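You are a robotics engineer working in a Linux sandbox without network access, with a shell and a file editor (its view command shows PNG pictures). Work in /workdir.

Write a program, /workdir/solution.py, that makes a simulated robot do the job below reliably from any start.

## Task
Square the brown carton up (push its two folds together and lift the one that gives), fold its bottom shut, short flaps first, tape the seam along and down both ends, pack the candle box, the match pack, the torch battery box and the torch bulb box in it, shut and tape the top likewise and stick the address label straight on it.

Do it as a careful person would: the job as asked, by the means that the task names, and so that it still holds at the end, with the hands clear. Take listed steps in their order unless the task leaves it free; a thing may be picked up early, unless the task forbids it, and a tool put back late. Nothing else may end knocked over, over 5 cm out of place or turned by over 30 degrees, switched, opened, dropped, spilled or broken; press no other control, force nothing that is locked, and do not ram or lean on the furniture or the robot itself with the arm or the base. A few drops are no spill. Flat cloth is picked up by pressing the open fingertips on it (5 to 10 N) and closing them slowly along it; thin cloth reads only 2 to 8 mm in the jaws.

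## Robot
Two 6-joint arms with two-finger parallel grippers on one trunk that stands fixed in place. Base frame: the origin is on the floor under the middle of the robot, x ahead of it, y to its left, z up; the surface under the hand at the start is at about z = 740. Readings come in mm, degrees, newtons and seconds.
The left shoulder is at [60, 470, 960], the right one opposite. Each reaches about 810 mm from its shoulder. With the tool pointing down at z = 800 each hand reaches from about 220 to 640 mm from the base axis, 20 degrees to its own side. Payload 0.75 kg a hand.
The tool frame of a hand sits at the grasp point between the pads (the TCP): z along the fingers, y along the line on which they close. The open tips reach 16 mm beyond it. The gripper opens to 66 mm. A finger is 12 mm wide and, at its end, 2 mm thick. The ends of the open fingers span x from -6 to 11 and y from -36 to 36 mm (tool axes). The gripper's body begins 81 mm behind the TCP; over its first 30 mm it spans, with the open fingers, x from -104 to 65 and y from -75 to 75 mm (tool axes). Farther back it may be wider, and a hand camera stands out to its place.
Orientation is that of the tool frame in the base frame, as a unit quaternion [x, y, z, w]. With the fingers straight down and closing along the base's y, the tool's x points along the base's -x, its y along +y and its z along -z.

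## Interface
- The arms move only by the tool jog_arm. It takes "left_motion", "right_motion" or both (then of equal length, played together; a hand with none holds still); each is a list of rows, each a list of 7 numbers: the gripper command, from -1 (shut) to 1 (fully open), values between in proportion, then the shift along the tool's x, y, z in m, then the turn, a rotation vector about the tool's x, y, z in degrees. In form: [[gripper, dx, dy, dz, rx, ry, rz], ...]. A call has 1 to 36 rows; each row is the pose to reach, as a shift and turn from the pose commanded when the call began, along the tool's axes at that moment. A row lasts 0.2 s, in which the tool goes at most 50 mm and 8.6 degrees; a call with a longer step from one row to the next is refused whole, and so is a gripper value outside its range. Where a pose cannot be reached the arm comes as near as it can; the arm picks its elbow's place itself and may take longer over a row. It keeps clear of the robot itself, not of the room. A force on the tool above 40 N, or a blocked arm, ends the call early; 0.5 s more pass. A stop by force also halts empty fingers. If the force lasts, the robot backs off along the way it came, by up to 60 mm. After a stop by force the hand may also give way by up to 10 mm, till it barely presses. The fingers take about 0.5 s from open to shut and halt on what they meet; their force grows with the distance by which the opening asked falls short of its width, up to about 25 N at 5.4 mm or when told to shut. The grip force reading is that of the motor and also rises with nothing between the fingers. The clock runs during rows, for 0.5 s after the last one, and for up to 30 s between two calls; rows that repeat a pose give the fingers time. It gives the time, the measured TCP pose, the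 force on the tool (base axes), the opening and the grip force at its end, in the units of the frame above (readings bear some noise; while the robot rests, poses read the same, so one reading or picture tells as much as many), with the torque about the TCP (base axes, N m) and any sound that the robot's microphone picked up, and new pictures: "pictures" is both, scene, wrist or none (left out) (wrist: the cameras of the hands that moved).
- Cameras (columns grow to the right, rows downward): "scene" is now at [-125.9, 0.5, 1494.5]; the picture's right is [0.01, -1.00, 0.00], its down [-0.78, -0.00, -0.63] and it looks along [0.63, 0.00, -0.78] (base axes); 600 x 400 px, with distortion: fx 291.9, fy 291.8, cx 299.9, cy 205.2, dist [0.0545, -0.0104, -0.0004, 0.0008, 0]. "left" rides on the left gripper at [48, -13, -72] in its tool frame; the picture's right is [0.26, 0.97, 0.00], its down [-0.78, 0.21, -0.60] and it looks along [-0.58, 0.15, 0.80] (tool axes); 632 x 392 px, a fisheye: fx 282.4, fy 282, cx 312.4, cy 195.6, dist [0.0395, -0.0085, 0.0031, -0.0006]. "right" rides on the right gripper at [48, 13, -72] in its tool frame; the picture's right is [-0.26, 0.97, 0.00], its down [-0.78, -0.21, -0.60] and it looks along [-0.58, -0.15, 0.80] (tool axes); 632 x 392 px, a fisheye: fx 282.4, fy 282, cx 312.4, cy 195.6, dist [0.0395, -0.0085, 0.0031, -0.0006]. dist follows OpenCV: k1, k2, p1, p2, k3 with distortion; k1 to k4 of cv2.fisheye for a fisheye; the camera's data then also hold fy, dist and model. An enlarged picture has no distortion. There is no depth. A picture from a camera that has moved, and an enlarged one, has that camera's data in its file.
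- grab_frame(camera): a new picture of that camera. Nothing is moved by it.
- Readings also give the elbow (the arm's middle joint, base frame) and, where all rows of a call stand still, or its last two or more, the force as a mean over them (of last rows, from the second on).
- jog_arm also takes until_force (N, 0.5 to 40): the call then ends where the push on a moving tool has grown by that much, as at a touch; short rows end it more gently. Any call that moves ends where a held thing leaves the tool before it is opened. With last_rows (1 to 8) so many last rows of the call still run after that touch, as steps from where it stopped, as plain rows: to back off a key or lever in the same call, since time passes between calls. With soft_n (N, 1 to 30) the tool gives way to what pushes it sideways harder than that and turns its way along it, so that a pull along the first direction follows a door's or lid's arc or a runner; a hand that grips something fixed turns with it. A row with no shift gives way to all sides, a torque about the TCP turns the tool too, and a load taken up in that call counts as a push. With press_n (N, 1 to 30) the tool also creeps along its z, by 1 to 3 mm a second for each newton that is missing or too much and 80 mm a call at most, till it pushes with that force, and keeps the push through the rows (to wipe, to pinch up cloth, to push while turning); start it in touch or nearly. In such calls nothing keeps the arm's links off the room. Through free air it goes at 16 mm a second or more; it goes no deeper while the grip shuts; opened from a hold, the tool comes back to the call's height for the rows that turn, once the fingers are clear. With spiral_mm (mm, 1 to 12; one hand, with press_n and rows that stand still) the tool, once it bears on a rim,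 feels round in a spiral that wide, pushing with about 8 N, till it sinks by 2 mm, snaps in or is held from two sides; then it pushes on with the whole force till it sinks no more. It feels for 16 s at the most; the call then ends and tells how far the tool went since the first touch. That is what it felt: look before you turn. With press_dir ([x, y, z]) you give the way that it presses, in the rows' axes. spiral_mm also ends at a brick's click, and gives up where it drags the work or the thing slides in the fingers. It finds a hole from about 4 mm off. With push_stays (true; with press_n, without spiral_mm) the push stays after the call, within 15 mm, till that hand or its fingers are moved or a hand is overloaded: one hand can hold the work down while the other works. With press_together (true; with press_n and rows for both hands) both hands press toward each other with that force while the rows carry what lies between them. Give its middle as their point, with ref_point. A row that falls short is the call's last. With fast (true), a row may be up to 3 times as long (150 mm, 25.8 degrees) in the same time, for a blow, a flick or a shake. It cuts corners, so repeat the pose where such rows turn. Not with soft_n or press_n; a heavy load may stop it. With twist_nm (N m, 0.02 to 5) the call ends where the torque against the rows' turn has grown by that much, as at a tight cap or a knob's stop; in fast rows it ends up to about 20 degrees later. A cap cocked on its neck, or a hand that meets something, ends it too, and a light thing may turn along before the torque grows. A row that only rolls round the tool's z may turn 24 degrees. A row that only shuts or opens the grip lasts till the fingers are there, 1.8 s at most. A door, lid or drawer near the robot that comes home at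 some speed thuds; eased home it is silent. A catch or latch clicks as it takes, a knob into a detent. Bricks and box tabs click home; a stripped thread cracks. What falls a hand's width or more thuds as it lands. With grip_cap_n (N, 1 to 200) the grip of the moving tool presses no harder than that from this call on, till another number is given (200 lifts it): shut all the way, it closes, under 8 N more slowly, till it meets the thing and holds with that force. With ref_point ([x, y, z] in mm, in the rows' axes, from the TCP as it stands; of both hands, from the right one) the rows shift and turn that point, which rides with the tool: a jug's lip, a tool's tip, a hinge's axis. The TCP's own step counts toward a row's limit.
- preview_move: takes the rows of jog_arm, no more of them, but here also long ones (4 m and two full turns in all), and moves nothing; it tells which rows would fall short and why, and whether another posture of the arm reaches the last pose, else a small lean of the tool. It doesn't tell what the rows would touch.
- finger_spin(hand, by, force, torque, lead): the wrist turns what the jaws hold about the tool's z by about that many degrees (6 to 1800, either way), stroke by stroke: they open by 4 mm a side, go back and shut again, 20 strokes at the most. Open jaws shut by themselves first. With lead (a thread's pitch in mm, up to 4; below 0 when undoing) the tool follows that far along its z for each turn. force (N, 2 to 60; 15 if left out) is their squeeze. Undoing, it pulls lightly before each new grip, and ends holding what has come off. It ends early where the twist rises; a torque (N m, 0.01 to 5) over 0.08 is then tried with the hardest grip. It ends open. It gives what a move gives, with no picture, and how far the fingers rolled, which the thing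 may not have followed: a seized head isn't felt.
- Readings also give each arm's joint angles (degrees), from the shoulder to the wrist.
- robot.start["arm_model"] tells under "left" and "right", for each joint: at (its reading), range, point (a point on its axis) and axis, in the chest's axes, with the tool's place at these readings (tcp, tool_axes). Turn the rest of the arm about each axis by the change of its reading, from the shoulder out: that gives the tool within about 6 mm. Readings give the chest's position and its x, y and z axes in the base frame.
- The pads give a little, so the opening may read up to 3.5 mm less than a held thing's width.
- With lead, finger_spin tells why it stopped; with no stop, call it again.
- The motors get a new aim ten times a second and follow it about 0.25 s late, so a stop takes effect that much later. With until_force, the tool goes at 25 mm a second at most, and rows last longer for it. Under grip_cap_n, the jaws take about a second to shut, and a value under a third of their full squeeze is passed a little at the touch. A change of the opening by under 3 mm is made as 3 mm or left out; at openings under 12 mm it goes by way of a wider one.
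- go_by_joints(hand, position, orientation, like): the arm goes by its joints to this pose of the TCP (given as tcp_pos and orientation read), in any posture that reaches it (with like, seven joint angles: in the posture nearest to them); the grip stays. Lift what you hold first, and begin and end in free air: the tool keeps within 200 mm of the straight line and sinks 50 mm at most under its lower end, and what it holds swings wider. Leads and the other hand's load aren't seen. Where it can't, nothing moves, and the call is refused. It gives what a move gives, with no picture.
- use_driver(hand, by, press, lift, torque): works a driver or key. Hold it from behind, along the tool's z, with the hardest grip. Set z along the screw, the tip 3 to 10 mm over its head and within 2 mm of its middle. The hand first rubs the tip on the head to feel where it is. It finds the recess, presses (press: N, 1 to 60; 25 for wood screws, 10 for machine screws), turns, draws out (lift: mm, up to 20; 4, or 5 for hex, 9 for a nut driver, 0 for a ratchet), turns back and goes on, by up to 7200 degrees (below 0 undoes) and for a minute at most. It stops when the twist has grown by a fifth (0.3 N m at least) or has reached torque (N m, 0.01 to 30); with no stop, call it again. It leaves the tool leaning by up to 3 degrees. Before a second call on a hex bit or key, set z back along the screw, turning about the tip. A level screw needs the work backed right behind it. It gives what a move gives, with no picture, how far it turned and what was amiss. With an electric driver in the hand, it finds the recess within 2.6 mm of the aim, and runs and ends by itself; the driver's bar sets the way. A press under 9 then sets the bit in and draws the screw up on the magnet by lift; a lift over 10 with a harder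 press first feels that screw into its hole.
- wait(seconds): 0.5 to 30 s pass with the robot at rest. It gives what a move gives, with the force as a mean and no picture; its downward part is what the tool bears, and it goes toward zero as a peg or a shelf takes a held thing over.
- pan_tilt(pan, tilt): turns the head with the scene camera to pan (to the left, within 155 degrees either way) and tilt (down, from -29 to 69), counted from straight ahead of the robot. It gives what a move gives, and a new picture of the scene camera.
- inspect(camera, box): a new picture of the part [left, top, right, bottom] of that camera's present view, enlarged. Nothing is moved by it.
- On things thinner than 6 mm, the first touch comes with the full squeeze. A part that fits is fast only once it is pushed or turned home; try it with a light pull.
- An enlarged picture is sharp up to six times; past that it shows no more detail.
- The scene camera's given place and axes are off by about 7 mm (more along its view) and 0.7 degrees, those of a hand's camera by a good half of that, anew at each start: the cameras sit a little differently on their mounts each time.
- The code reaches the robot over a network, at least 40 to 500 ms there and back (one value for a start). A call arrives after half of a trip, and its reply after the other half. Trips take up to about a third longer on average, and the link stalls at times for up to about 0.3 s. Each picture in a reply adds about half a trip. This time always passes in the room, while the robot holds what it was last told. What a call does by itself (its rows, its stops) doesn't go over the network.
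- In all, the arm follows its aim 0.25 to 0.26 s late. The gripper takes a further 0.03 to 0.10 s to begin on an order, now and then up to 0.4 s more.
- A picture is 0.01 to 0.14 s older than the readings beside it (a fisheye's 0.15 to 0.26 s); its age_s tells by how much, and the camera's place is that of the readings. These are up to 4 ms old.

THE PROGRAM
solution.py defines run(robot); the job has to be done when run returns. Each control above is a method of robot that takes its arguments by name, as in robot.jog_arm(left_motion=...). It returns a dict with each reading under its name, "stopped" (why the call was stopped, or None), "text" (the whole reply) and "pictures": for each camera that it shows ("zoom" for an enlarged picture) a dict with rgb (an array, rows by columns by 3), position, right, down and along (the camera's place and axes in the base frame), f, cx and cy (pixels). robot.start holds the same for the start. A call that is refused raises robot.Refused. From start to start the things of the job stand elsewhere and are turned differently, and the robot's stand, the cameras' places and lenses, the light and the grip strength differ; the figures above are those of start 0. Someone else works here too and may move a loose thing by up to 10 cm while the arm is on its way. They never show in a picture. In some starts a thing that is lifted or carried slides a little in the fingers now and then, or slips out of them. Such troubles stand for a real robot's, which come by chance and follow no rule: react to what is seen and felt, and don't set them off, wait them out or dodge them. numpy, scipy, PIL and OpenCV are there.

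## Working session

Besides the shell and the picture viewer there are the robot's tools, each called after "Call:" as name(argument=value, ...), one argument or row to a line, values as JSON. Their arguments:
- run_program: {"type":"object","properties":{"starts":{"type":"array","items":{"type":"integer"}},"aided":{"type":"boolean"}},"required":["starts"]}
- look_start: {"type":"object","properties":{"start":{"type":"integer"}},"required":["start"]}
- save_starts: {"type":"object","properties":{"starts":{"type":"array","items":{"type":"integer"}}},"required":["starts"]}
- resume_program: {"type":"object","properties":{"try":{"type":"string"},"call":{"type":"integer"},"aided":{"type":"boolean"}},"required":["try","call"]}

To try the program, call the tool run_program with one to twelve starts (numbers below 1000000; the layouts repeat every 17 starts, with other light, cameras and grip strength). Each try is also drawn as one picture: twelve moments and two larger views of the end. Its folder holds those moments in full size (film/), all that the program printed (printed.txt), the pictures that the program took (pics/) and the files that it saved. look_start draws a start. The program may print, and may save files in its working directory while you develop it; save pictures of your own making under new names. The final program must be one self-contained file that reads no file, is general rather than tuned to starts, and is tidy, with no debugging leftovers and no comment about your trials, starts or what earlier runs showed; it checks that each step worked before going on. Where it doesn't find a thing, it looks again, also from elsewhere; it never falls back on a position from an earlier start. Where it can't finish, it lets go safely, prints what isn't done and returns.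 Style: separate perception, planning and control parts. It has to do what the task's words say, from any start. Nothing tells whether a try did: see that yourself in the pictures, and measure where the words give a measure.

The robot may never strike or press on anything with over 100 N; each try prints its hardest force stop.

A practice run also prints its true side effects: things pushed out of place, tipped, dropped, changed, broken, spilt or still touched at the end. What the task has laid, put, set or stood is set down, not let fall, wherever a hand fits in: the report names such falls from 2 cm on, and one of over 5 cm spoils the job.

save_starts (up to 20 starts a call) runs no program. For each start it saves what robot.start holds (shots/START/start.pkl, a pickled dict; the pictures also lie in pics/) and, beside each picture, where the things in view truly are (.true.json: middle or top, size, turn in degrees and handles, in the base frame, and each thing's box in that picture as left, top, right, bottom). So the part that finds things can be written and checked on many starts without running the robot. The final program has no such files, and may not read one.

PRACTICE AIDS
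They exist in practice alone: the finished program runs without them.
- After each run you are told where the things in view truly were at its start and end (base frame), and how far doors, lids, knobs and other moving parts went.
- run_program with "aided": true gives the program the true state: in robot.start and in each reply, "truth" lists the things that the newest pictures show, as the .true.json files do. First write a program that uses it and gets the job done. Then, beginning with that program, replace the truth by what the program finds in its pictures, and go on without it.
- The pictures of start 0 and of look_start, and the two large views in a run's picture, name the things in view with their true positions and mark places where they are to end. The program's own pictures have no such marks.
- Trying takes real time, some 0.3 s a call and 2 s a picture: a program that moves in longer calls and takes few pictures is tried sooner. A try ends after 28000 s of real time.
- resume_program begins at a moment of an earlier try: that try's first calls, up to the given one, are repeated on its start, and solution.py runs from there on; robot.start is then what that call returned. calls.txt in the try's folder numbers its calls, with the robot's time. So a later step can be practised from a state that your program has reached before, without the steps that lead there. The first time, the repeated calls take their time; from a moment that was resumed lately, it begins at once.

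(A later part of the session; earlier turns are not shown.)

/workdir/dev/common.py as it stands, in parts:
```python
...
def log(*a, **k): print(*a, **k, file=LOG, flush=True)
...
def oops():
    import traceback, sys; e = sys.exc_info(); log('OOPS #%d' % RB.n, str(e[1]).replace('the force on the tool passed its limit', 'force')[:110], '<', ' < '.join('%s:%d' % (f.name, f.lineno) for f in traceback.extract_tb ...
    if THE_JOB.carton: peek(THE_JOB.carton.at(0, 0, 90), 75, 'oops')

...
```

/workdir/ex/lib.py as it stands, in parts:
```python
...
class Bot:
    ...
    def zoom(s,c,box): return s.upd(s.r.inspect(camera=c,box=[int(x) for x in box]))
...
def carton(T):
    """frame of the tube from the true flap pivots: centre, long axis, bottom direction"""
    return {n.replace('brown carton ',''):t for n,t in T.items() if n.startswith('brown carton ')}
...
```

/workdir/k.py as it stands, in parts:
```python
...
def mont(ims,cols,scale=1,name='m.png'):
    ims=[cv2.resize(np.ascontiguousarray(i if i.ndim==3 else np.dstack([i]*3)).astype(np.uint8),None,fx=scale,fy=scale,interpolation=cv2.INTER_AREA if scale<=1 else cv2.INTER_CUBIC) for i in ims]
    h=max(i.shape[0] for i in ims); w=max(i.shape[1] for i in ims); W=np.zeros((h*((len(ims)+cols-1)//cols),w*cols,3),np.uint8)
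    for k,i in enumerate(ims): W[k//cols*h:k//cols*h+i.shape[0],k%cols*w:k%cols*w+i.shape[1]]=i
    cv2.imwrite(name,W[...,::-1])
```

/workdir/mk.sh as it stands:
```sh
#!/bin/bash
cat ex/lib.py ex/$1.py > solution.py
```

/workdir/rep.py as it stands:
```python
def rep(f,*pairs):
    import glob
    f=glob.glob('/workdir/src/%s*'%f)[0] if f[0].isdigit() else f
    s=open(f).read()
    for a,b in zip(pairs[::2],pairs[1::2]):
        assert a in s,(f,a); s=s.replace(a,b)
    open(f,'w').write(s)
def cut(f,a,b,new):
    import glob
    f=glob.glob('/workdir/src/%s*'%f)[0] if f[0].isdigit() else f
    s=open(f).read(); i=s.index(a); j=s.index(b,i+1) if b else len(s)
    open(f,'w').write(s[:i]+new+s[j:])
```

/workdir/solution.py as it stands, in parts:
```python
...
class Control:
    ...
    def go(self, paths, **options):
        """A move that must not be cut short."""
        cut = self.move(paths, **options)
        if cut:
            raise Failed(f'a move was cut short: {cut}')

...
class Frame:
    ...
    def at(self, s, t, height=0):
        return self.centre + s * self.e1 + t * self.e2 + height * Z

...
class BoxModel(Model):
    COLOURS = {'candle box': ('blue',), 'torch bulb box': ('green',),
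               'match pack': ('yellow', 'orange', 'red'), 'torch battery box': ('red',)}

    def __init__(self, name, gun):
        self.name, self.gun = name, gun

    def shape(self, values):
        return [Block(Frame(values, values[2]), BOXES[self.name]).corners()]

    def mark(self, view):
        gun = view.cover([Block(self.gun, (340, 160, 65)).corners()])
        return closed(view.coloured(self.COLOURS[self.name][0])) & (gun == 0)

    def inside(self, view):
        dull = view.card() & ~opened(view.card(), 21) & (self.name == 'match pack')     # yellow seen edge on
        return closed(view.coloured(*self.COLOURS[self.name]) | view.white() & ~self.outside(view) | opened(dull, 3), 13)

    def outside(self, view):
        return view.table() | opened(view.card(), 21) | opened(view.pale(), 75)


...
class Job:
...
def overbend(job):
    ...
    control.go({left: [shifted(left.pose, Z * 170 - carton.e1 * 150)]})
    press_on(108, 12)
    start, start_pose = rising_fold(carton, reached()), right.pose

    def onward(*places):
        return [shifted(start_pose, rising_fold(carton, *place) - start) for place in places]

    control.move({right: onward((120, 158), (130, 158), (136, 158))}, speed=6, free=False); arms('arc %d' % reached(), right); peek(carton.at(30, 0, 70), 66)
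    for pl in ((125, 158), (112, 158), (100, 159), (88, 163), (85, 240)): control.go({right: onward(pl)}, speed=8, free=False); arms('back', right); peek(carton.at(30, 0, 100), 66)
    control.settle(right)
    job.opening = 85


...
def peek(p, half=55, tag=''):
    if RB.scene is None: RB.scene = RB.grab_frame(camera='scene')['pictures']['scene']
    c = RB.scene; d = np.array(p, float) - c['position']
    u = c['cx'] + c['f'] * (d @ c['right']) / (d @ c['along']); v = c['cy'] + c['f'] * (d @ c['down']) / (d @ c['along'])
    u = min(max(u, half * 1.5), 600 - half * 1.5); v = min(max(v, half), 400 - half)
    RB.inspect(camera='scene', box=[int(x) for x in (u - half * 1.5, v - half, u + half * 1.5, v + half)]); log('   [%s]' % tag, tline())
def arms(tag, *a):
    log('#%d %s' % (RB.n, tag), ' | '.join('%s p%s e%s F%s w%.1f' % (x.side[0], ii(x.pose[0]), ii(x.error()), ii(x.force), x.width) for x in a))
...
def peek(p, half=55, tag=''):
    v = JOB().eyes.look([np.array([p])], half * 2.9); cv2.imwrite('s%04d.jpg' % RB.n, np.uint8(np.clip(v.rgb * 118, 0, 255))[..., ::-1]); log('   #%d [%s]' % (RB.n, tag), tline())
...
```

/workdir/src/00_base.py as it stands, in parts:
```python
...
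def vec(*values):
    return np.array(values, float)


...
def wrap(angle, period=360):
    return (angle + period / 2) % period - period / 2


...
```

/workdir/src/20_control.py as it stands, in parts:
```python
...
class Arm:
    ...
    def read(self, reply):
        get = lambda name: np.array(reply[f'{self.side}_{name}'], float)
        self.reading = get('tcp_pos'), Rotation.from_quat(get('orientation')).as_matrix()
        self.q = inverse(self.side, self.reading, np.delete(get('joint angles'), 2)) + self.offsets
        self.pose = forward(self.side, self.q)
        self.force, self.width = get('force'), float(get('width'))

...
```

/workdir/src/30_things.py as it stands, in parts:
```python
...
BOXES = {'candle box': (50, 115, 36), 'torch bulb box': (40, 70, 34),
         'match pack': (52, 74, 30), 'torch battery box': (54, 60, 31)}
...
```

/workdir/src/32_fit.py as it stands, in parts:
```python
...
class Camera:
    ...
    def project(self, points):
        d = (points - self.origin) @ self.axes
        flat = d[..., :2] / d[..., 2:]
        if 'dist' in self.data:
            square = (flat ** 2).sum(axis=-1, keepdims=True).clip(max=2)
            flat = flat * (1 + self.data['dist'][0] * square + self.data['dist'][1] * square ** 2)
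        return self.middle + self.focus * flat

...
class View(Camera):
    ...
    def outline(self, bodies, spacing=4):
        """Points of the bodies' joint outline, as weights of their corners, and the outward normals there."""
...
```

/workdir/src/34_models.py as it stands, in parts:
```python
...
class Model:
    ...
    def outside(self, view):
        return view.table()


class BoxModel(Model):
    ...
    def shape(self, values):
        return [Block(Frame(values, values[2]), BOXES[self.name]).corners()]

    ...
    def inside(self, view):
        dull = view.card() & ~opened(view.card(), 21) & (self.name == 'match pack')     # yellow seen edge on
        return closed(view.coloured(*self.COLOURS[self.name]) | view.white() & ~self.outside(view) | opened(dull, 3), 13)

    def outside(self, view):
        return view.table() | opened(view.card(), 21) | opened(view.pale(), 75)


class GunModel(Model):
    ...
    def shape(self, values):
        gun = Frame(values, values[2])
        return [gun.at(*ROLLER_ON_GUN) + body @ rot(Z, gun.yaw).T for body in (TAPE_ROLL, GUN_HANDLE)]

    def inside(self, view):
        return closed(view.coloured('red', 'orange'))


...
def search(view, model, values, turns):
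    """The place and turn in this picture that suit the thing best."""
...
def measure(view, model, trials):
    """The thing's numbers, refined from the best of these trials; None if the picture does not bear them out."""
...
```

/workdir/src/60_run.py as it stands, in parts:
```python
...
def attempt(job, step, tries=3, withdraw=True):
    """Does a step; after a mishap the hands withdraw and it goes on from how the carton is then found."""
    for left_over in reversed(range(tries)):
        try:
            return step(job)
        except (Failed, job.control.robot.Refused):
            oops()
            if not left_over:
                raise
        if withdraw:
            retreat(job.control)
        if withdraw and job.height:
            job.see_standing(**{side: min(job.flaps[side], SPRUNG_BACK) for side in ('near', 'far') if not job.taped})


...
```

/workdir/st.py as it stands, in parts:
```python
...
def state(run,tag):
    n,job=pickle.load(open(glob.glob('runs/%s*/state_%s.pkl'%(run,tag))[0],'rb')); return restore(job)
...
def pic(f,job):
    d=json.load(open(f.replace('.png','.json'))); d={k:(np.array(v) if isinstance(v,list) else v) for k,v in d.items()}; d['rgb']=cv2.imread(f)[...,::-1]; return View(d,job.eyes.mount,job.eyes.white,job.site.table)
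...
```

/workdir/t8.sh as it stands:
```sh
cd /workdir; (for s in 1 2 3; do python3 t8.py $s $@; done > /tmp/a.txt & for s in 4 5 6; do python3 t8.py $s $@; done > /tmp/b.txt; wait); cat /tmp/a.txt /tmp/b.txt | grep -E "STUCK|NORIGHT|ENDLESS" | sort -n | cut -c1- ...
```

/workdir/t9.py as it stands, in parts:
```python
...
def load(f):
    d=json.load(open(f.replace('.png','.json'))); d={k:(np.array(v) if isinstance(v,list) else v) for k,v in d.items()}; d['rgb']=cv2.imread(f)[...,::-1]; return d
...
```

```bash
cd /workdir && cat src/32_fit.py | sed -n 1,110p; cat st.py k.py; cat t24.py; (./t8.sh > /tmp/t8out.txt 2>&1 &) 
```

```text
# ------------------------------------------------ perception: fitting shapes

TABLE_TINT = vec(-.22, -.24)        # log(red / green), log(blue / green) of the table in white light
TINTS = {'blue': ((-9, -.3), (.12, 9)), 'green': ((-9, -.45), (-9, -.3)), 'red': ((.75, 9), (-.9, .4)),
         'yellow': ((-.05, .4), (-9, -1.1)), 'orange': ((.28, .75), (-9, -.8))}


class Camera:
    """The head camera as a picture's data give it, put right by the error of its mount."""

    def __init__(self, picture, mount):
        self.data = {name: value for name, value in picture.items() if name != 'rgb'}
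        self.focus, self.middle = picture['f'], vec(picture['cx'], picture['cy'])
        self.place(mount)

    def place(self, mount):
        """The mount's error is a turn and a shift in the camera's own axes."""
        axes = np.column_stack([self.data[name] for name in ('right', 'down', 'along')])
        self.origin = self.data['position'] + axes @ mount[3:]
        self.axes = axes @ Rotation.from_rotvec(mount[:3], degrees=True).as_matrix()

    def project(self, points):
        d = (points - self.origin) @ self.axes
        flat = d[..., :2] / d[..., 2:]
        if 'dist' in self.data:
            square = (flat ** 2).sum(axis=-1, keepdims=True).clip(max=2)
            flat = flat * (1 + self.data['dist'][0] * square + self.data['dist'][1] * square ** 2)
        return self.middle + self.focus * flat

    def on_level(self, pixels, height):
        """The points at a height above the table that pixels of an enlarged picture show."""
        rays = np.insert((pixels - self.middle) / self.focus, 2, 1, axis=-1) @ self.axes.T
        return self.origin + rays * (TABLE + height - self.origin[2]) / rays[..., 2:]

    def pixels_per_mm(self, point):
        return self.focus / ((point - self.origin) @ self.axes[:, 2])


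class View(Camera):
    """An enlarged picture, freed of its colour cast."""

    def __init__(self, picture, mount, white, table=None):
        super().__init__(picture, mount)
        self.rgb = (cv2.GaussianBlur(np.float32(picture['rgb']), (0, 0), .9) + 1) / np.float32(white)
        self.red, self.blue = (np.log(self.rgb[..., channel] / self.rgb[..., 1]) for channel in (0, 2))
        self.light = self.rgb.max(axis=2)               # 1 on the table
        self.colourful = self.light - self.rgb.min(axis=2)
        self.floor = np.zeros(self.light.shape, bool)   # it may be as brown as card
        if table is not None:
            self.floor = self.cover([np.array([(x, y, TABLE + z) for x, y in table for z in (0, 280)])]) == 0

    def tinted(self, red, blue):
        return (red[0] < self.red) & (self.red < red[1]) & (blue[0] < self.blue) & (self.blue < blue[1])

    def colour_of_light(self):
        """For a picture that still has its colour cast: what the table tells of it."""
        table = self.tinted((-.45, .06), (-.55, 0)) & (self.red + self.blue < -.28) & (self.light > 45)
        if table.mean() < .03:
            raise Failed('the table is not in sight')
        return np.median(self.rgb[table], axis=0) / np.exp(np.insert(TABLE_TINT, 1, 0))

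    def coloured(self, *names):
        return np.any([self.tinted(*TINTS[name]) for name in names], axis=0) & (self.colourful > .13)

    def table(self):
        return self.tinted((-.38, -.05), (-.42, -.12)) & (self.colourful > .05)

    def card(self):
        return self.tinted((.02, .5), (-.8, -.24)) & (self.red + self.blue < 0) & (self.colourful > .1) & ~self.floor

    def tape(self):
        return (self.red - self.blue > .98) & (self.red > .3) & (self.colourful > .1)

    def white(self):
        return self.tinted((-.12, .12), (-.22, .15)) & (self.light > .85)

    def pale(self):
        """Paper and the room's wall."""
        return self.tinted((-.12, .22), (-.3, .15)) & (self.light > .6)

    def grey(self):
        """The robot and the label feeder."""
        return (self.colourful < .1) & (self.light < .85)

    def cover(self, bodies):
        """The pixels that convex bodies, each given by its corners, cover."""
        mask = np.zeros(self.light.shape, np.uint8)
        for body in bodies:
            cv2.fillConvexPoly(mask, cv2.convexHull(np.int32(self.project(body) * 16)), 1, shift=4)
        return mask

    def outline(self, bodies, spacing=4):
        """Points of the bodies' joint outline, as weights of their corners, and the outward normals there."""
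        corners = self.project(np.vstack(bodies))
        weights, normals, first, single = [], [], 0, np.eye(len(corners))
        for body in bodies:
            hull = cv2.convexHull(np.float32(corners[first:first + len(body)]), returnPoints=False)[:, 0] + first
            first += len(body)
            for a, b in zip(hull, np.roll(hull, -1)):
                edge = corners[b] - corners[a]
                count = int(np.linalg.norm(edge) / spacing + .7)
                shares = (np.arange(count) + .5) / max(count, 1)
                weights += list(np.outer(1 - shares, single[a]) + np.outer(shares, single[b]))
                normals += [unit((edge[1], -edge[0]))] * count if count else []
        weights, normals = np.array(weights), np.array(normals)
        free = across(1 - self.cover(bodies), weights @ corners, normals, vec(2, 5)).min(axis=1) > .9
        return weights[free], normals[free]

import sys
exec(open('k.py').read()); STATE=None; RB=None
exec(open('dev/common.py').read().replace("open('log.txt', 'w')","open('/dev/null','w')"))
def state(run,tag):
    n,job=pickle.load(open(glob.glob('runs/%s*/state_%s.pkl'%(run,tag))[0],'rb')); return restore(job)
import json
def pic(f,job):
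    d=json.load(open(f.replace('.png','.json'))); d={k:(np.array(v) if isinstance(v,list) else v) for k,v in d.items()}; d['rgb']=cv2.imread(f)[...,::-1]; return View(d,job.eyes.mount,job.eyes.white,job.site.table)
def picof(run,n,job):
    d=glob.glob('runs/%s*'%run)[0]; ref=cv2.resize(cv2.imread('%s/s%04d.jpg'%(d,n),0),(60,40)).astype(float).ravel()
    f=max(glob.glob(d+'/pics/*zoom.png'),key=lambda f:np.corrcoef(ref,cv2.resize(cv2.imread(f,0),(60,40)).ravel())[0,1]); return pic(f,job)
import glob
for f in sorted(glob.glob('/workdir/src/*.py')): exec(open(f).read())
np.set_printoptions(precision=1, suppress=True, linewidth=200)
def ok(side,pose,flip=False):
    q=postures(side,pose)[flip]; d=np.linalg.norm(pose[0]-HAND*pose[1][:,2]-SHOULDER[side])
    return round(min(margin(q),(598-d))), q.round().astype(int)
import pickle
def mont(ims,cols,scale=1,name='m.png'):
    ims=[cv2.resize(np.ascontiguousarray(i if i.ndim==3 else np.dstack([i]*3)).astype(np.uint8),None,fx=scale,fy=scale,interpolation=cv2.INTER_AREA if scale<=1 else cv2.INTER_CUBIC) for i in ims]
    h=max(i.shape[0] for i in ims); w=max(i.shape[1] for i in ims); W=np.zeros((h*((len(ims)+cols-1)//cols),w*cols,3),np.uint8)
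    for k,i in enumerate(ims): W[k//cols*h:k//cols*h+i.shape[0],k%cols*w:k%cols*w+i.shape[1]]=i
    cv2.imwrite(name,W[...,::-1])
exec(open('st.py').read())
ims=[]
for r,k in (('099_start11',-3),('099_start10',-2),('099_start10',-1)):
    job=state(r,'close_long_flaps'); v=pic(sorted(glob.glob('runs/%s/pics/*zoom.png'%r))[k],job)
    im=np.uint8(np.clip(v.rgb*118,0,255)); m=np.zeros_like(im); m[v.card()]=(120,90,60); m[v.table()]=(0,120,0); m[v.white()]=255; m[v.coloured('orange')]=(255,150,0); m[v.coloured('red')]=(255,0,0); m[v.coloured('yellow')]=(255,255,0)
    ims+=[im[:260,230:530],m[:260,230:530]]
    o=(v.blue<-.75)&(v.colourful>.13); c=v.card()
    print(np.percentile(v.red[o],(2,20,50,80,95)).round(2).tolist(),np.percentile(v.blue[o],(5,50,80,98)).round(2).tolist(),np.percentile(v.red[c],(5,50,95)).round(2).tolist(),np.percentile(v.blue[c],(2,50,95)).round(2).tolist())
mont(ims,6,.85)
```

```bash
cd /workdir && sed -n 110,181p src/32_fit.py; grep -h "see torch bulb\|see candle\|see match\|see torch batt" runs/105_*/log.txt runs/106_*/log.txt | awk '{n=$3" "$4; for(i=1;i<=NF;i++) if($i ~ /^q[01]/){print n, substr($i,2), $(i+1)}}' | python3 -c "
import sys,collections,numpy as np
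d=collections.defaultdict(list)
for l in sys.stdin:
    a=l.split(); d[a[0]+a[1]].append((float(a[2]),float(a[3])))
for k,v in d.items():
    v=np.array(v); print(k,len(v),np.percentile(v[:,0],(0,5,20,50)).round(2),np.percentile(v[:,1],(50,80,95,100)).round(2))
"; grep -h "see torch bulb" runs/105_start30/log.txt | tail -12
```

```text
def across(image, pixels, normals, steps):
    """The image's values along short lines through these pixels."""
    at = np.float32(pixels[:, None] + normals[:, None] * steps[:, None])
    return cv2.remap(np.float32(image), at[..., 0], at[..., 1], cv2.INTER_LINEAR)


class Fit:
    """Fits a shape, a function from numbers to convex bodies, to a picture. Of its pixels some show the
    thing's colours (inside), some what can only lie behind it (outside); the rest may hide it."""

    def __init__(self, view, shape, inside, outside):
        self.view, self.shape = view, shape
        self.inside, self.outside = np.float32(inside), np.float32(outside & ~inside)

    def slide(self, values, weight=1):
        """The shift in pixels at which the shape covers the thing best, and how many pixels speak for it.
        Those of the thing's own colours count with this weight."""
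        mask = self.view.cover(self.shape(values))
        wider = cv2.dilate(mask, np.ones((13, 13)))
        left, top, width, height = cv2.boundingRect(wider)
        if not width:
            return np.zeros(2), -np.inf
        body, rim = (np.float32(part)[top:top + height, left:left + width] for part in (mask, wider - mask))
        score = sum(cv2.matchTemplate(np.pad(image, 60), stencil, cv2.TM_CCORR)
                    for image, stencil in ((self.inside, weight * body - rim), (self.outside, rim / weight ** 2 - body)))
        _, best, _, corner = cv2.minMaxLoc(score)
        return vec(*corner) - 60 - (left, top), best

    def edges(self, pixels, normals, reach):
        """How far along each normal the thing's edge lies, and whether there is one."""
        steps = np.arange(-reach - 4, reach + 5.)
        inner, outer = (cv2.blur(across(image, pixels, normals, steps), (3, 1)) for image in (self.inside, self.outside))
        strength = inner[:, 2:-6] * outer[:, 6:-2]
        best = np.argmax(strength * (1 - .3 * abs(steps[4:-4]) / reach), axis=1)
        near = strength ** 4 * (abs(np.arange(strength.shape[1]) - best[:, None]) <= 2) + 1e-12
        return near @ steps[4:-4] / near.sum(axis=1), strength.max(axis=1) > .35

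    def refine(self, values, spread, reaches=(24, 24, 12, 12, 6, 4)):
        """Draws the outline onto the edges; spread tells how far each number may be off."""
        start = values = vec(*values)
        spread = vec(*spread)
        corners = lambda at: self.view.project(np.vstack(self.shape(at)))
        for reach in reaches:
            weights, normals = self.view.outline(self.shape(values))
            if not len(normals):
                break
            here = corners(values)
            gaps, found = self.edges(weights @ here, normals, reach)
            slopes = np.column_stack([((weights @ (corners(values + nudge) - here)) * normals).sum(axis=1) * 100
                                      for nudge in np.diag(spread) / 100])
            step = np.zeros(len(values))
            for _ in range(4):
                trust = found / (1 + ((gaps - slopes @ step) / (reach / 3)) ** 2) / 20
                step = np.linalg.solve(slopes.T * trust @ slopes + np.eye(len(step)),
                                       slopes.T @ (trust * gaps) + (start - values) / spread)
            values = values + step * spread
        return values

    def quality(self, values):
        """How much of the outline lies on an edge, counting at least a third of it however much is hidden,
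        and the share of the shape that shows its background."""
        bodies = self.shape(values)
        weights, normals = self.view.outline(bodies)
        if not len(normals):
            return 0., 1.
        pixels = weights @ self.view.project(np.vstack(bodies))
        gaps, found = self.edges(pixels, normals, 5)
        found &= abs(gaps) < 3.5
        in_sight = found | (across(self.inside + self.outside, pixels, normals, vec(-4, 4)).min(axis=1) > .9)
        return found.mean() / max(in_sight.mean(), 1 / 3), self.outside[self.view.cover(bodies) > 0].mean()
candlebox 42 [0.   0.79 0.94 1.  ] [0.   0.   0.01 0.01]
torchbulb 67 [0.46 0.55 0.59 0.96] [0.05 0.09 0.09 0.11]
matchpack 38 [0.47 0.57 0.81 0.88] [0.01 0.01 0.02 0.02]
torchbattery 27 [0.83 0.87 0.93 0.99] [0.01 0.01 0.01 0.02]
   #522 see torch bulb box (520,307,103) q0.63 0.04 | (517,297,757) -80.0 t0
   #527 see torch bulb box (515,303,-78) q0.49 0.09 | (517,297,757) -80.0 t0
   #533 see torch bulb box (518,308,105) q0.56 0.04 | (517,297,757) -80.0 t0
   #535 see torch bulb box (518,308,105) q0.56 0.04 | (517,297,757) -80.0 t0
   #539 see torch bulb box (518,308,-75) q0.57 0.04 | (517,297,757) -80.0 t0
   #543 see torch bulb box (519,306,103) q0.61 0.05 | (517,297,757) -80.0 t0
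   #548 see torch bulb box (515,303,-79) q0.47 0.09 | (517,297,757) -80.0 t0
   #553 see torch bulb box (518,308,105) q0.57 0.04 | (517,297,757) -80.0 t0
   #555 see torch bulb box (518,308,105) q0.57 0.04 | (517,297,757) -80.0 t0
   #559 see torch bulb box (518,308,-75) q0.56 0.04 | (517,297,757) -80.0 t0
   #563 see torch bulb box (520,306,103) q0.63 0.04 | (517,297,757) -80.0 t0
   #568 see torch bulb box (515,303,-78) q0.46 0.09 | (517,297,757) -80.0 t0
```

```bash
cd /workdir && cat > mkset.py <<'E'
exec(open('st.py').read())
import re,os
out=[]
for d in sorted(glob.glob('runs/10[456]_start*')):
    run=d.split('/')[1]
    try: job=state(run,'surveyed')
    except Exception: continue
    fs=sorted(glob.glob(d+'/pics/*zoom.png')); th=np.array([cv2.resize(cv2.imread(f,0),(60,40)).ravel() for f in fs],float); th-=th.mean(1,keepdims=True); th/=np.linalg.norm(th,axis=1,keepdims=True)
    k=0
    for l in open(d+'/log.txt'):
        m=re.match(r'\s+#(\d+) see (candle box|match pack|torch bulb box|torch battery box) \((.*?)\) q(\S+) (\S+) \| \((.*?)\) (\S+) t(\d+)',l)
        if not m or int(m[8])>5: continue
        ref=cv2.resize(cv2.imread('%s/s%04d.jpg'%(d,int(m[1])),0),(60,40)).astype(float).ravel()
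        f=fs[np.argmax(th@(ref-ref.mean()))]
        out.append((run,int(m[1]),f,m[2],[*eval(m[6])[:2],float(m[7])]))
pickle.dump(out,open('boxset.pkl','wb')); print(len(out))
E
python3 mkset.py; cat > t25.py <<'E'
exec(open('st.py').read())
S=pickle.load(open('boxset.pkl','rb')); jobs={}; rng=np.random.default_rng(0); res=[]; ims=[]; cnt={}
for run,n,f,name,t in S:
    if len(sys.argv)>1 and sys.argv[1] not in name: continue
    cnt[run,name]=cnt.get((run,name),0)+1
    if cnt[run,name]>8: continue
    job=jobs.setdefault(run,None) or state(run,'surveyed'); jobs[run]=job
    v=pic(f,job); m=BoxModel(name,job.gun); Q=[]
    seen=lambda view,model,values,o,s: Q.append((values,o,s))
    e=vec(*t)+rng.normal(0,3,3)
    measure(v,m,[e,*search(v,m,e,(0,-8,8))[:1]]); val,o,s=Q[0]
    d=val-t; d[2]=wrap(d[2],180); res.append((name,*d,o,s))
    if o<.8 or s>.08 or np.hypot(*d[:2])>7 or abs(d[2])>4:
        print(run,n,name,d,'%.2f %.2f'%(o,s))
        if len(ims)<16:
            im=np.uint8(np.clip(v.rgb*118,0,255)); k=np.zeros_like(im); k[m.outside(v)]=(0,0,200); k[m.inside(v)]=(255,255,255)
            w,nn=v.outline(m.shape(val))
            for p in w@v.project(np.vstack(m.shape(val))): cv2.circle(k,tuple(np.int32(p)),1,(255,0,0),-1)
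            ims+=[im[70:330,150:450],k[70:330,150:450]]
for name in BOXES:
    r=np.array([x[1:] for x in res if x[0]==name])
    if len(r): print(name,len(r),r[:,:3].mean(0),r[:,:3].std(0),np.percentile(r[:,3],(0,5,50)).round(2).tolist(),np.percentile(r[:,4],(50,95,100)).round(2).tolist())
if ims: mont(ims,6,.7)
E
python3 t25.py; cat /tmp/t8out.txt
```

```text
322
104_start18 73 match pack [-2.2 -2.5 -0.1] 0.59 0.01
104_start20 499 torch bulb box [-5.7  1.8  0.2] 0.98 0.09
104_start21 59 match pack [ 3.9  1.1 -0.6] 0.75 0.00
104_start23 51 torch bulb box [-1.2  0.  -2.7] 1.00 0.08
104_start23 93 torch bulb box [-1.5  1.2  0.8] 0.98 0.10
104_start23 109 candle box [ -5.2 -11.8  -0.1] 0.90 0.01
104_start30 48 candle box [5.  0.4 0.5] 0.79 0.00
104_start30 51 torch bulb box [8.9 3.8 0.7] 1.00 0.03
104_start30 55 torch bulb box [10.3  4.   0.7] 1.00 0.04
104_start30 89 torch bulb box [8.8 4.6 1.9] 0.97 0.08
104_start30 99 torch bulb box [9.1 4.1 1.5] 1.00 0.05
104_start30 101 torch bulb box [9.2 4.7 2.5] 0.95 0.08
104_start30 133 candle box [4.6 0.5 0.5] 0.69 0.00
104_start32 574 match pack [-0.3  0.6  0.2] 0.71 0.01
104_start33 59 candle box [22.  -0.4  1.4] 0.99 0.01
105_start18 73 match pack [-1.6 -2.4 -0.6] 0.60 0.01
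105_start18 75 match pack [-1.6 -2.3 -0.2] 0.62 0.01
105_start19 71 candle box [ 2.3  3.  -0.4] 0.00 1.00
105_start23 76 torch bulb box [-0.1  1.3  0.5] 0.95 0.10
105_start24 73 match pack [ 2.1 -0.6 -0.4] 0.47 0.01
105_start24 75 match pack [ 2.1 -0.6 -0.6] 0.51 0.01
105_start26 48 candle box [1.2 2.7 0.5] 0.79 0.00
105_start27 51 torch bulb box [-3.6  6.6  1.1] 1.00 0.03
105_start27 57 torch battery box [-7.4  6.1  1.1] 0.96 0.01
105_start27 459 torch bulb box [-3.3  5.9  0.1] 0.96 0.13
105_start27 489 candle box [-7.8  3.9  1.4] 1.00 0.01
105_start27 552 torch battery box [-7.4  6.2  1.2] 0.95 0.01
105_start29 610 match pack [ 0.7  5.  -0.2] 0.70 0.00
105_start30 51 torch bulb box [4.7 5.7 1.2] 0.94 0.07
105_start30 88 torch bulb box [4.6 6.5 1.8] 0.94 0.12
105_start30 115 candle box [ 3.3  1.5 -0.6] 0.38 0.38
105_start30 512 torch bulb box [ 1.2  8.  -0.8] 0.72 0.10
105_start30 514 torch bulb box [ 1.3  8.1 -1. ] 0.69 0.11
105_start30 518 torch bulb box [0.9 9.4 1.9] 0.68 0.12
105_start30 522 torch bulb box [2.9 7.6 2.6] 0.78 0.13
105_start30 527 torch bulb box [-2.2  4.8  0.1] 0.66 0.14
106_start18 72 match pack [-2.  -2.6 -0.5] 0.58 0.01
106_start18 74 match pack [-2.2 -2.7 -1. ] 0.65 0.01
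106_start18 103 torch bulb box [-2.9 -1.4 -0.3] 0.95 0.11
106_start18 105 torch bulb box [-2.9 -1.4  0.2] 1.00 0.11
candle box 71 [-0.   1.   0.2] [4.1 2.4 0.5] [0.0, 0.79, 0.99] [0.0, 0.01, 1.0]
torch bulb box 77 [0.1 1.5 0.2] [3.9 3.  0.9] [0.66, 0.77, 1.0] [0.05, 0.12, 0.14]
match pack 63 [-0.1  0.7 -0.1] [3.1 2.1 0.5] [0.47, 0.59, 0.9] [0.01, 0.02, 0.03]
torch battery box 47 [-0.6  1.4  0.2] [3.5 2.2 0.4] [0.83, 0.9, 0.99] [0.01, 0.02, 0.02]
bash: line 417: ./t8.sh: Permission denied
```

View /workdir/m.png

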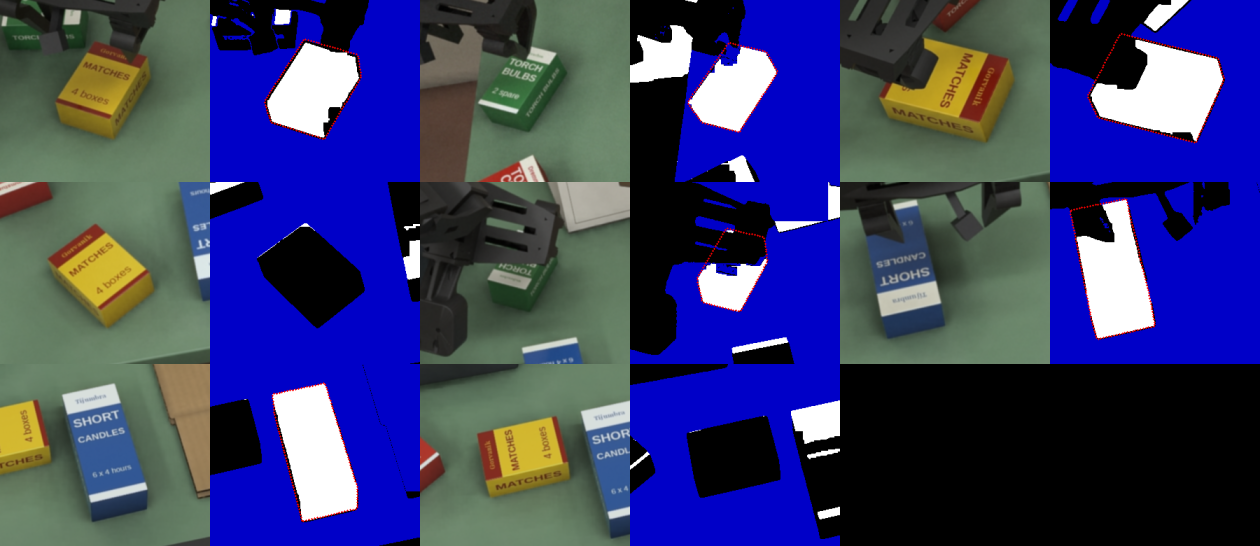

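```bash
cd /workdir && cat > /tmp/e.py <<'E'
from rep import *
rep('34', """               'match pack': ('yellow', 'orange', 'red'), 'torch battery box': ('red',)}
""", """               'match pack': ('yellow', 'pale yellow', 'orange', 'red'), 'torch battery box': ('red',)}
    least_outline, most_stray = .6, .18     # white in the shade looks like the table
""")
rep('32', """'yellow': ((-.05, .4), (-9, -1.1)), 'orange'""", """'yellow': ((-.05, .4), (-9, -1.1)), 'pale yellow': ((-.1, .15), (-9, -.72)), 'orange'""")
rep('40', """    for pl in ((125, 158), (112, 158), (100, 159), (88, 163), (85, 240)): control.go({right: onward(pl)}, speed=8, free=False); arms('back', right); peek(carton.at(30, 0, 100), 66)
""", """    for place in (125, 158), (112, 158), (100, 159), (88, 163), (85, 240):      # with halts, so that the wall keeps up
        control.go({right: onward(place)}, speed=8, free=False); arms('back', right); peek(carton.at(30, 0, 100), 66)
""")
E
PYTHONPATH=. python3 /tmp/e.py; python3 t25.py match; chmod +x t8.sh; (./t8.sh > /tmp/t8out.txt 2>&1 &)
cat > strip.py <<'E'
import ast,glob,re,sys
DEV={'log','peek','arms','seen','shot','mark','tnow','tlabel','tline','oops','wpeek','leaflet'}
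src=''.join(open(f).read() for f in sorted(glob.glob('/workdir/src/*.py')))
def isdev(n):
    if not isinstance(n,ast.Expr): return False
    v=n.value
    if isinstance(v,ast.IfExp): v=v.body
    return isinstance(v,ast.Call) and isinstance(v.func,ast.Name) and v.func.id in DEV
L=[l.encode() for l in src.split('\n')]
for n in sorted((n for n in ast.walk(ast.parse(src)) if isdev(n)),key=lambda n:(-n.lineno,-n.col_offset)):
    assert n.lineno==n.end_lineno,n.lineno
    l=L[n.lineno-1]; a,b=l[:n.col_offset],l[n.end_col_offset:]
    if a.rstrip().endswith(b';'): L[n.lineno-1]=a.rstrip()[:-1]+b
    elif b.lstrip().startswith(b';'): L[n.lineno-1]=a+b.lstrip()[1:].lstrip()
    else:
        assert not a.strip() and not b.strip(),l
        L[n.lineno-1]=None
out='\n'.join(l.decode().rstrip() for l in L if l is not None)
out=re.sub(r'\n+(# -{10,} )',r'\n\n\n\1',out); out=re.sub(r'\n{4,}','\n\n\n',out).rstrip()+'\n'
out=re.sub(r'(\n    [^\n]+)\n{1,2}(def |class )',r'\1\n\n\n\2',out)
assert 'RB' not in out and 'truth' not in out
compile(out,'solution.py','exec')
open('/workdir/solution.py','w').write(out); open('/workdir/final.py','w').write(out); print(len(out.split('\n')),'lines; longest',max(map(len,out.split('\n'))))
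E
python3 strip.py; python3 -m pyflakes solution.py 2>&1 | head; cat src/41_turn.py src/42_flaps.py
```

```text
match pack 63 [-0.3  0.7  0. ] [3.  1.9 0.4] [0.82, 0.95, 0.99] [0.0, 0.01, 0.03]
2447 lines; longest 130
python3.13: No module named pyflakes


# ------------------------------------------------- steps: turning the carton

def rolled(frame, angle, length, clearance=0):
    """Middle and axes of a tube of this length that is rolled away from the robot over its long edges."""
    height = HALF_WIDE * abs(sin(angle)) + length / 2 * abs(cos(angle)) + clearance
    return frame.at(0, 0, height), rot(Z, frame.yaw) @ rot(X, -angle)


def quarter_turn(start, end, first, length):
    return [rolled(start.towards(end, k), first + 90 * k, length, 8 if k < 1 else 2) for k in np.linspace(0, 1, 10)[1:]]


def stand_up(job):
    """Pinches the upper near flap of the lying carton and rolls it up onto its far end at the work place."""
    control, arm, length = job.control, job.control.right, job.length
    if job.height:
        return

    def hand(body, dip, back=0):
        R = body[1] @ rot(X, -dip)
        return body[0] + body[1] @ vec(0, 1 - HALF_WIDE, FLAP - length / 2) - (48 + back) * R[:, 2], R

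    for _ in range(4):
        before = job.carton
        lying = Frame(before.at(80 * cos(job.opening), 0), before.yaw)
        body = rolled(lying, 90, length)
        control.travel(arm, hand(body, 16, 70), TABLE + 220, 1)
        if not job.see_lying(LyingModel(length)).is_near(before, 6, 4):
            continue
        control.reach({arm: [hand(body, 16, 70)]})
        control.move({arm: [hand(body, 16)]}, speed=10, free=False, pause=1)
        if control.pinch(arm):
            break
        control.grip(arm, 1)
        control.go({arm: [hand(body, 16, 70)]})
    else:
        raise Failed('the flap of the lying carton was missed')
    path = quarter_turn(lying, job.site.work, 90, length)
    control.move({arm: [hand(body, dip) for body, dip in zip(path, np.linspace(14, 0, 9))]}, speed=12, turn=5, free=False); arms('stood', arm)
    control.grip(arm, 0)
    control.lift_off(arm, arm.pose[1][:, 2] * -80)
    job.carton = Frame(job.site.work.centre, job.site.work.yaw, 90 - job.opening)
    job.height, job.flaps, job.travel_height = length - FLAP, dict.fromkeys(WALLS, 0), TABLE + length + 50
    try:
        job.see_standing()
    except Failed:
        job.carton, job.height = before, None
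        job.see_lying(LyingModel(length))
        raise Failed('the carton fell back')


def holding_down(job, s, t, turn):
    """The left fingertips on the closed carton, with the hand lying low beside it."""
    return by_tip(job.carton.at(s, t, job.height + 2), tilt(job.carton.yaw + turn, 70))


def hold_down(job, pose, force):
    control, arm = job.control, job.control.left
    control.travel(arm, shifted(pose, Z * 45), pose[0][2] + 50, -1)
    control.reach({arm: [shifted(pose, Z * 16)]})
    control.press(arm, force)
    if abs(arm.pose[0][2] - pose[0][2] - 4) > 12:
        raise Failed('the left hand did not come to rest on the carton')


def let_go(job):
    """The left hand leaves the top of the carton."""
    arm = job.control.left
    job.control.lift_off(arm, Z * 50)
    if job.control.move({arm: arm.swing(PARKED['left'])}, speed=35, turn=8):
        job.control.move({arm: [arm.moved(Z * 60)]})
        job.control.unwind(arm, PARKED['left'])


def at_corner(body, length, s=108, back=0, slant=40):
    """The right hand at the right end of the near flap that the carton stands on."""
    R = body[1] @ tilt(180, 90 - slant)
    return body[0] + body[1] @ vec(s, 1 - HALF_WIDE, 30 - length / 2) - back * R[:, 2], R


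def pinch_corner(job, length):
    """The inner finger has to push the short flap aside, so the left hand holds the carton in line with it.
    A near flap that leans inward locks the short one; swaying the carton on it bends it out again."""
    control, left, right = job.control, job.control.left, job.control.right
    for sways in ((3,), (20, 8), (28, 14), (20, 0)):
        job.see_standing()
        hold_down(job, holding_down(job, -60, -50, -22), 20)
        control.go({left: [shifted(left.goal, job.carton.e2 * sway) for sway in sways]}, speed=2, free=False); log('sway', tnow())
        body = rolled(job.see_standing(held=True), 0, length)
        outside = at_corner(body, length, 150, 15)
        control.travel(right, outside, TABLE + 150, 0)
        control.reach({right: [outside]}, speed=15)
        control.move({right: [at_corner(body, length, s) for s in (140, 103)]}, speed=5, free=False, pause=1); arms('in', right, left); log(tnow())
        if control.pinch(right):
            job.see_standing(held=True)
            return let_go(job)
        control.grip(right, 0)
        control.go({right: [outside]})
        control.lift_off(left, Z * 50)
    raise Failed('the end of the near flap was missed')


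def lay_over(job):
    """Rolls the carton from its open end onto its back, so that it can be stood on its taped end."""
    control, arm, length = job.control, job.control.right, job.height + 2
    pinch_corner(job, length)
    standing, lying = job.carton, Frame(job.site.work.centre + (10, -10, 0), -75)
    path = quarter_turn(standing, lying, 0, length)
    if control.move({arm: [at_corner(body, length) for body in path]}, speed=12, turn=5, free=False):
        retreat(control)
    else:
        control.grip(arm, .3)
        away = at_corner(path[-1], length, 121, 45, 20)
        control.move({arm: [away, shifted(away, Z * 60)]}, speed=15, turn=8)
    job.carton, job.opening = Frame(lying.at(-20, 0), lying.yaw), 90
    try:
        job.see_lying(LyingModel(length, (3, .5)))
    except Failed:
        job.carton = standing
        raise Failed('the carton fell back')
    job.height, job.length, job.taped = None, length, False


# ------------------------------------------------------------- steps: flaps

# Stations of the fingertips as they push a flap: its angle, how far up it and how far off its outer face.
SHORT_FOLD = (20, 68, 5), (40, 66, 5), (60, 60, 5), (80, 52, 5), (100, 50, 5), (114, 48, 5), (85, 48, 10), (50, 50, 60)
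LONG_FOLD = (10, 68, 6), (25, 66, 6), (40, 62, 6), (55, 58, 6), (70, 55, 6), (88, 52, 6)
FLARE = (0, 54, -7), (-16, 54, -7), (-31, 54, -7), (-45, 54, -7), (-58, 54, -6), (-70, 54, -5), (-78, 54, -5), (-42, 54, -15)


class Push:
    """How a hand pushes a flap: its axes by the flap's angle, and its place along the crease."""

    def __init__(self, job, arm, side, axes, aside=0, grip=-1):
        self.job, self.arm, self.side, self.axes, self.aside, self.grip = job, arm, side, axes, aside, grip
        self.tip = TIP + Y * 16.5 * (grip + 1)
        self.moment = 230 if WALLS[side][0] else 330        # N mm with which the flap resists

    def pose(self, angle, radius, off):
        crease, out, along = self.job.carton.crease(self.side, self.job.height)
        return by_tip(on_flap(crease + self.aside * along, out, angle, radius, off), self.axes(angle), self.tip)

    def way(self, angle, radius, off):
        """The way in which the fingertips push at a station; shorter while the crease is still elastic."""
        out = self.job.carton.crease(self.side, 0)[1]
        bent = np.interp(angle - self.job.flaps[self.side], (-60, -10, 20), (-1, -.4, 1)) * (abs(off) < 8)
        return -(out * cos(angle) + Z * sin(angle)) * bent

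    def reaction(self, angle, radius, off):
        """The force with which the other hand backs the carton. It eases off early: pushed back while
        it is pressed down, the carton would fold under the flap that it stands on."""
        out = self.job.carton.crease(self.side, 0)[1]
        return -out * (.8 * self.way(angle, radius, off) @ out * self.moment / radius + .6 * (angle > 60))


class Fork(Push):
    """A hand that has a flap between its jaws and turns with it; it leans along the crease."""

    def __init__(self, job, arm, side, lean=0, aside=0):
        def axes(angle):
            _, out, along = job.carton.crease(side, 0)
            return rot(np.cross(out, Z), 1.1 * angle) @ tilt(azimuth(along), lean)

        super().__init__(job, arm, side, axes, aside)
        self.grip = .5

    def pose(self, angle, radius, off=0):
        return super().pose(angle, radius, 0)


def come_to_flaps(job, stations):
    """The hands come over their stations, {push: station}, look again and go down to them."""
    control = job.control

    def over(push):
        return raised(push.arm.side, push.pose(*stations[push]), job.travel_height)

    for _ in range(4):
        before = job.carton
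        for push in stations:
            control.travel(push.arm, over(push), job.travel_height, push.grip)
        if job.see_standing().is_near(before, 15, 8):
            break
    for push in stations:
        if control.is_parked(push.arm):
            control.travel(push.arm, over(push), job.travel_height)
    control.reach({push.arm: [over(push), push.pose(*station)] for push, station in stations.items()}, speed=15)


def pinch_flap(job, fork, radius):
    control, arm = job.control, fork.arm
    for _ in range(3):
        come_to_flaps(job, {fork: (job.flaps[fork.side], 100, 0)})
        control.move({arm: [fork.pose(job.flaps[fork.side], radius, 0)]}, speed=10, free=False)
        if control.pinch(arm):
            return
        control.grip(arm, fork.grip)
    raise Failed(f'the {fork.side} flap was missed')


def align(job, mm=18, degrees=6):
    """Brings the open carton back to the work place by an upright flap, if it has strayed."""
    control, arm, work = job.control, job.control.right, job.site.work
    sides = [side for side in ('right', 'near', 'left') if abs(job.flaps[side]) < 15]
    for _ in range(3):
        if job.carton.is_near(work, mm, degrees) or not sides:
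            return
        control.park(control.left)
        fork = Fork(job, arm, sides[0])
        pinch_flap(job, fork, 51)
        job.carton = Frame(work.centre, work.yaw + np.clip(work.yaw - job.carton.yaw, -2, 2), job.carton.skew)
        control.go({arm: [fork.pose(job.flaps[fork.side], 51)]}, speed=8, turn=2, free=False, pause=1)
        control.grip(arm, .3)
        control.lift_off(arm, Z * 80)
        job.see_standing()


def require_in_place(job):
    if not job.carton.is_near(job.site.work, 38, 10):
        raise Failed('the carton has strayed from the work place')


def push_flaps(job, pushes, stations, backing=None):
    """Takes hands through stations, pushing harder until they keep up; another arm may back the carton meanwhile."""
    for station in stations:
        poses = {push.arm: push.pose(*station) for push in pushes}
        for _ in range(4):
            for push in pushes:
                push.arm.push = push.way(*station) * push.moment / station[1], push.tip
            if backing:
                backing.push = pushes[0].reaction(*station), TIP
            job.control.track(poses, backing, speed=8); log('  ', ii(station), [round(p.moment) for p in pushes], [(ii(job.carton.local(a.pose[0]) - job.carton.local(p[0])), round(a.force[2])) for a, p in (poses | ({backing: backing.goal} if backing else {})).items()], tnow())
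            misses = [poses[push.arm][0] - push.arm.pose[0] for push in pushes]
            slid = backing.error() * (1, 1, 0) if backing else 0
            lags = [(miss + slid) @ push.way(*station) for push, miss in zip(pushes, misses)]
            for push, lag in zip(pushes, lags):
                push.moment = np.clip(push.moment + 8 * lag, 170, 640 if backing else 520)
            if max(lags) < 6:
                break
        if max(lags) > 18 or max(abs(miss[2]) for miss in misses) > 26:
            raise Failed(f'the {pushes[np.argmax(lags)].side} flap does not give')


def lock_tube(job):
    """A push on a flap would shear the open tube flat. Bent inward in the jaws, the first flap holds it square."""
    control, arm = job.control, job.control.right
    fork = Fork(job, arm, 'right')
    pinch_flap(job, fork, 51)
    control.go({arm: [shifted(fork.pose(angle, 51, 0), Z * -angle / 15) for angle in (10, 20, 30, 44, 44, 44, 30, 20)]},
               turn=4, free=False)
    control.grip(arm, .3)
    control.go({arm: [fork.pose(20, 115, 0)]})
    job.flaps['right'] = 20


def straddling(job, side, height, width, outside):
    """The right hand with a short wall between its fingers, the outer one so far outside it."""
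    crease, out, along = job.carton.crease(side, job.height)
    point = crease + out * (outside - width / 2) + 28 * along + height * Z
    return *by_tip(point, tilt(job.carton.yaw + 90, 25)), width / 33 - 1


@contextmanager
def creasing(job, side):
    """The right jaws take a wall and its half-folded flap between them and close; once they leave, the flap stays level."""
    control, arm = job.control, job.control.right
    arm.push = -4 * Z, TIP
    control.go({arm: [straddling(job, side, 0, 66, 17), straddling(job, side, -12, 66, 15), straddling(job, side, -30, 66, 6)]},
               speed=6, free=False); arms('crease', arm)
    if arm.error()[2] > 12:
        raise Failed(f'the fingers did not get round the {side} wall')
    for width in (40, 27, 21):
        control.move({arm: [straddling(job, side, -30, width, 2)]}, speed=8, free=False, pause=1)
    arms('crease', arm); peek(job.carton.at(0, 0, job.height), 60)
    job.flaps[side] = 88
    try:
        yield
    finally:
        arm.push = None
        control.move({arm: [straddling(job, side, -30, 60, 6)]}, free=False, pause=2)
        control.move({arm: [straddling(job, side, 110, 66, 8)]}, speed=15, free=False)


def straddle(job, side):
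    control, arm = job.control, job.control.right
    control.travel(arm, straddling(job, side, 110, 66, 15), job.travel_height, 1)
    job.see_standing(held=True)
    control.reach({arm: [straddling(job, side, height, 66, 15) for height in (110, 45)]}, speed=15)


def left_push(job):
    lean = 46 if job.flaps['near'] > -20 else 25     # the hand must pass over upright long flaps
    return Push(job, job.control.left, 'left', lambda _: tilt(min(job.carton.yaw, job.site.work.yaw + 4), lean, 180), 22)


def fold_right_flap(job):
    """The left fingers keep the carton from sliding."""
    control, left, backstop = job.control, job.control.left, left_push(job)
    push = Push(job, control.right, 'right', lambda _: tilt(job.carton.yaw + 90, 25), 28, grip=1)
    come_to_flaps(job, {push: (min(job.flaps['right'], 10), 68, 30), backstop: (0, 68, 30)})
    control.go({left: [backstop.pose(0, 28, 14), backstop.pose(4, 28, 5)]}, speed=10, free=False)
    push_flaps(job, [push], SHORT_FOLD[:4], backing=left)
    control.go({left: [backstop.pose(0, 68, 40)]})
    job.see_standing(held=True, right=80)


def fold_left_flap(job):
    """The right jaws keep the carton from sliding."""
    control, push = job.control, left_push(job)
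    job.see_standing(held=True)
    require_in_place(job)
    job.flaps['left'] = 0
    if control.is_parked(push.arm):
        control.travel(push.arm, push.pose(0, 68, 40), job.travel_height, -1)
    control.reach({push.arm: [push.pose(0, 68, 20)]})
    push_flaps(job, [push], SHORT_FOLD)
    job.flaps['left'] = 70
    control.park(push.arm)
    job.see_standing(held=True)


def fold_short_flaps(job):
    align(job)
    if job.flaps['left'] < 60:
        if job.flaps['right'] < 84:
            fold_right_flap(job)
        else:
            straddle(job, 'right')
        with creasing(job, 'right'):
            fold_left_flap(job)
    straddle(job, 'left')
    with creasing(job, 'left'):
        if job.control.right.width > 27:
            raise Failed('the left flap met something inside the carton')


def close_long_flaps(job):
    """The left jaws keep the carton at the work place by its far flap while the right hand folds the near one.
    Then the left fingers fold the far flap, spread over the seam and hold both."""
    control, left, right = job.control, job.control.left, job.control.right
    fork = Fork(job, left, 'far', 46 if job.site.boxes else 30, -46)
    first = Push(job, right, 'near', lambda angle: tilt(job.carton.yaw + 90, np.interp(angle, (-40, 25), (10, 35)), -90), 8)
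    second = Push(job, left, 'far', lambda _: tilt(job.carton.yaw - 20, 52), -35)
    align(job, 35, 10)
    control.park(right)
    pinch_flap(job, fork, 56)
    sag = min(0, left.error()[2])
    control.go({left: [fork.pose(job.flaps['far'] * share, 56) for share in (.75, .5, .25, 0)]}, turn=4, free=False)
    job.carton = job.site.work
    control.reach({left: [fork.pose(0, 55 + sag)]}, speed=6, turn=2)
    job.flaps['far'], flared = 0, job.flaps['near']
    control.travel(right, first.pose(flared, 68, 40), job.travel_height, -1)
    job.see_standing(held=True)
    push_flaps(job, [first], [(angle, 68, 6) for angle in np.arange(flared - 5, 0, 18)] + [*LONG_FOLD], backing=left)
    control.press(right, 12)
    control.grip(left, 1)
    control.go({left: [fork.pose(0, 105, 0), (*second.pose(0, 105, 50), -1), second.pose(0, 64, 50)]}, speed=15)
    job.see_standing(held=True, near=90)
    push_flaps(job, [second], [(-10, 68, 6), *LONG_FOLD])
    control.press(left, 5); arms('pressed', left, right); log(job.carton.local(left.point()), job.carton.local(right.point()))
    carton, R = job.see_standing(held=True, far=90), second.axes(90)
    across = R[:, 1] * np.sign(R[:, 1] @ carton.e2)
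    middle = left.point() - across * carton.local(left.point())[1] / (across @ carton.e2)
    left.push = -4 * Z, TIP
    control.go({left: [(*by_tip(middle, rot(np.cross(across, Z), -8) @ R), .5)]}, speed=5, free=False, pause=3)
    control.go({left: [by_tip(middle, R)]}, free=False)
    control.press(left, 14); arms('hold', left); log(job.carton.local(left.point()))
    control.lift_off(right, Z * 80 - carton.e2 * 20)
    control.park(right)
    job.see_standing(held=True)


def bend_out(job):
    """Bends both long top flaps outward at once. The left jaws turn with theirs at first, and then open
    and push it on with one finger, so that the hand stays above what stands on the table."""
    control, left, right = job.control, job.control.left, job.control.right
    fork = Fork(job, left, 'far', 41, -25)
    finger = Push(job, left, 'far', lambda _: fork.axes(-45), -25)
    finger.tip = TIP - 12 * Y
    push = Push(job, right, 'near', lambda _: tilt(job.carton.yaw + 90, 25), -22)
    control.park(right)
    pinch_flap(job, fork, 54)
    require_in_place(job)
    control.go({left: [fork.pose(0, 54)]}, turn=4, free=False)
    control.travel(right, push.pose(0, 54, -35), job.travel_height, -1)
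    push_flaps(job, [push, fork], FLARE[:4])
    try:
        control.go({left: [(*finger.pose(-45, 54, -3), 24 / 33 - 1)]}, speed=4, free=False)
        push_flaps(job, [push, finger], FLARE[4:])
    finally:
        job.flaps.update(near=-38, far=-38)
    control.go({right: [push.pose(-30, 100, -25), push.pose(-20, 150, -25)],
                left: [(*fork.pose(-40, 105), .3), fork.pose(-10, 140)]}, speed=15)
    control.park(left)


def flare(job):
    """Opens the top so far that a hand fits between the long flaps."""
    for _ in range(3):
        align(job)
        if max(job.flaps['near'], job.flaps['far']) < -24:
            return
        bend_out(job)
        job.see_standing()
    raise Failed('the top flaps did not stay open')
```

```bash
cd /workdir && cat > /tmp/e.py <<'E'
from rep import *
rep('60', """        except (Failed, job.control.robot.Refused):
            oops()
            if not left_over:
                raise
""", """        except (Failed, job.control.robot.Refused) as trouble:
            oops()
            if not left_over:
                raise
            print(f'Trying the step {step.__name__} again because {trouble}.')
""")
E
PYTHONPATH=. python3 /tmp/e.py; python3 strip.py; sleep 200; cat /tmp/t8out.txt; pgrep -f t8.py | wc -l; wc -l /tmp/a.txt
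```

```text
2448 lines; longest 130
0
51 /tmp/a.txt
```

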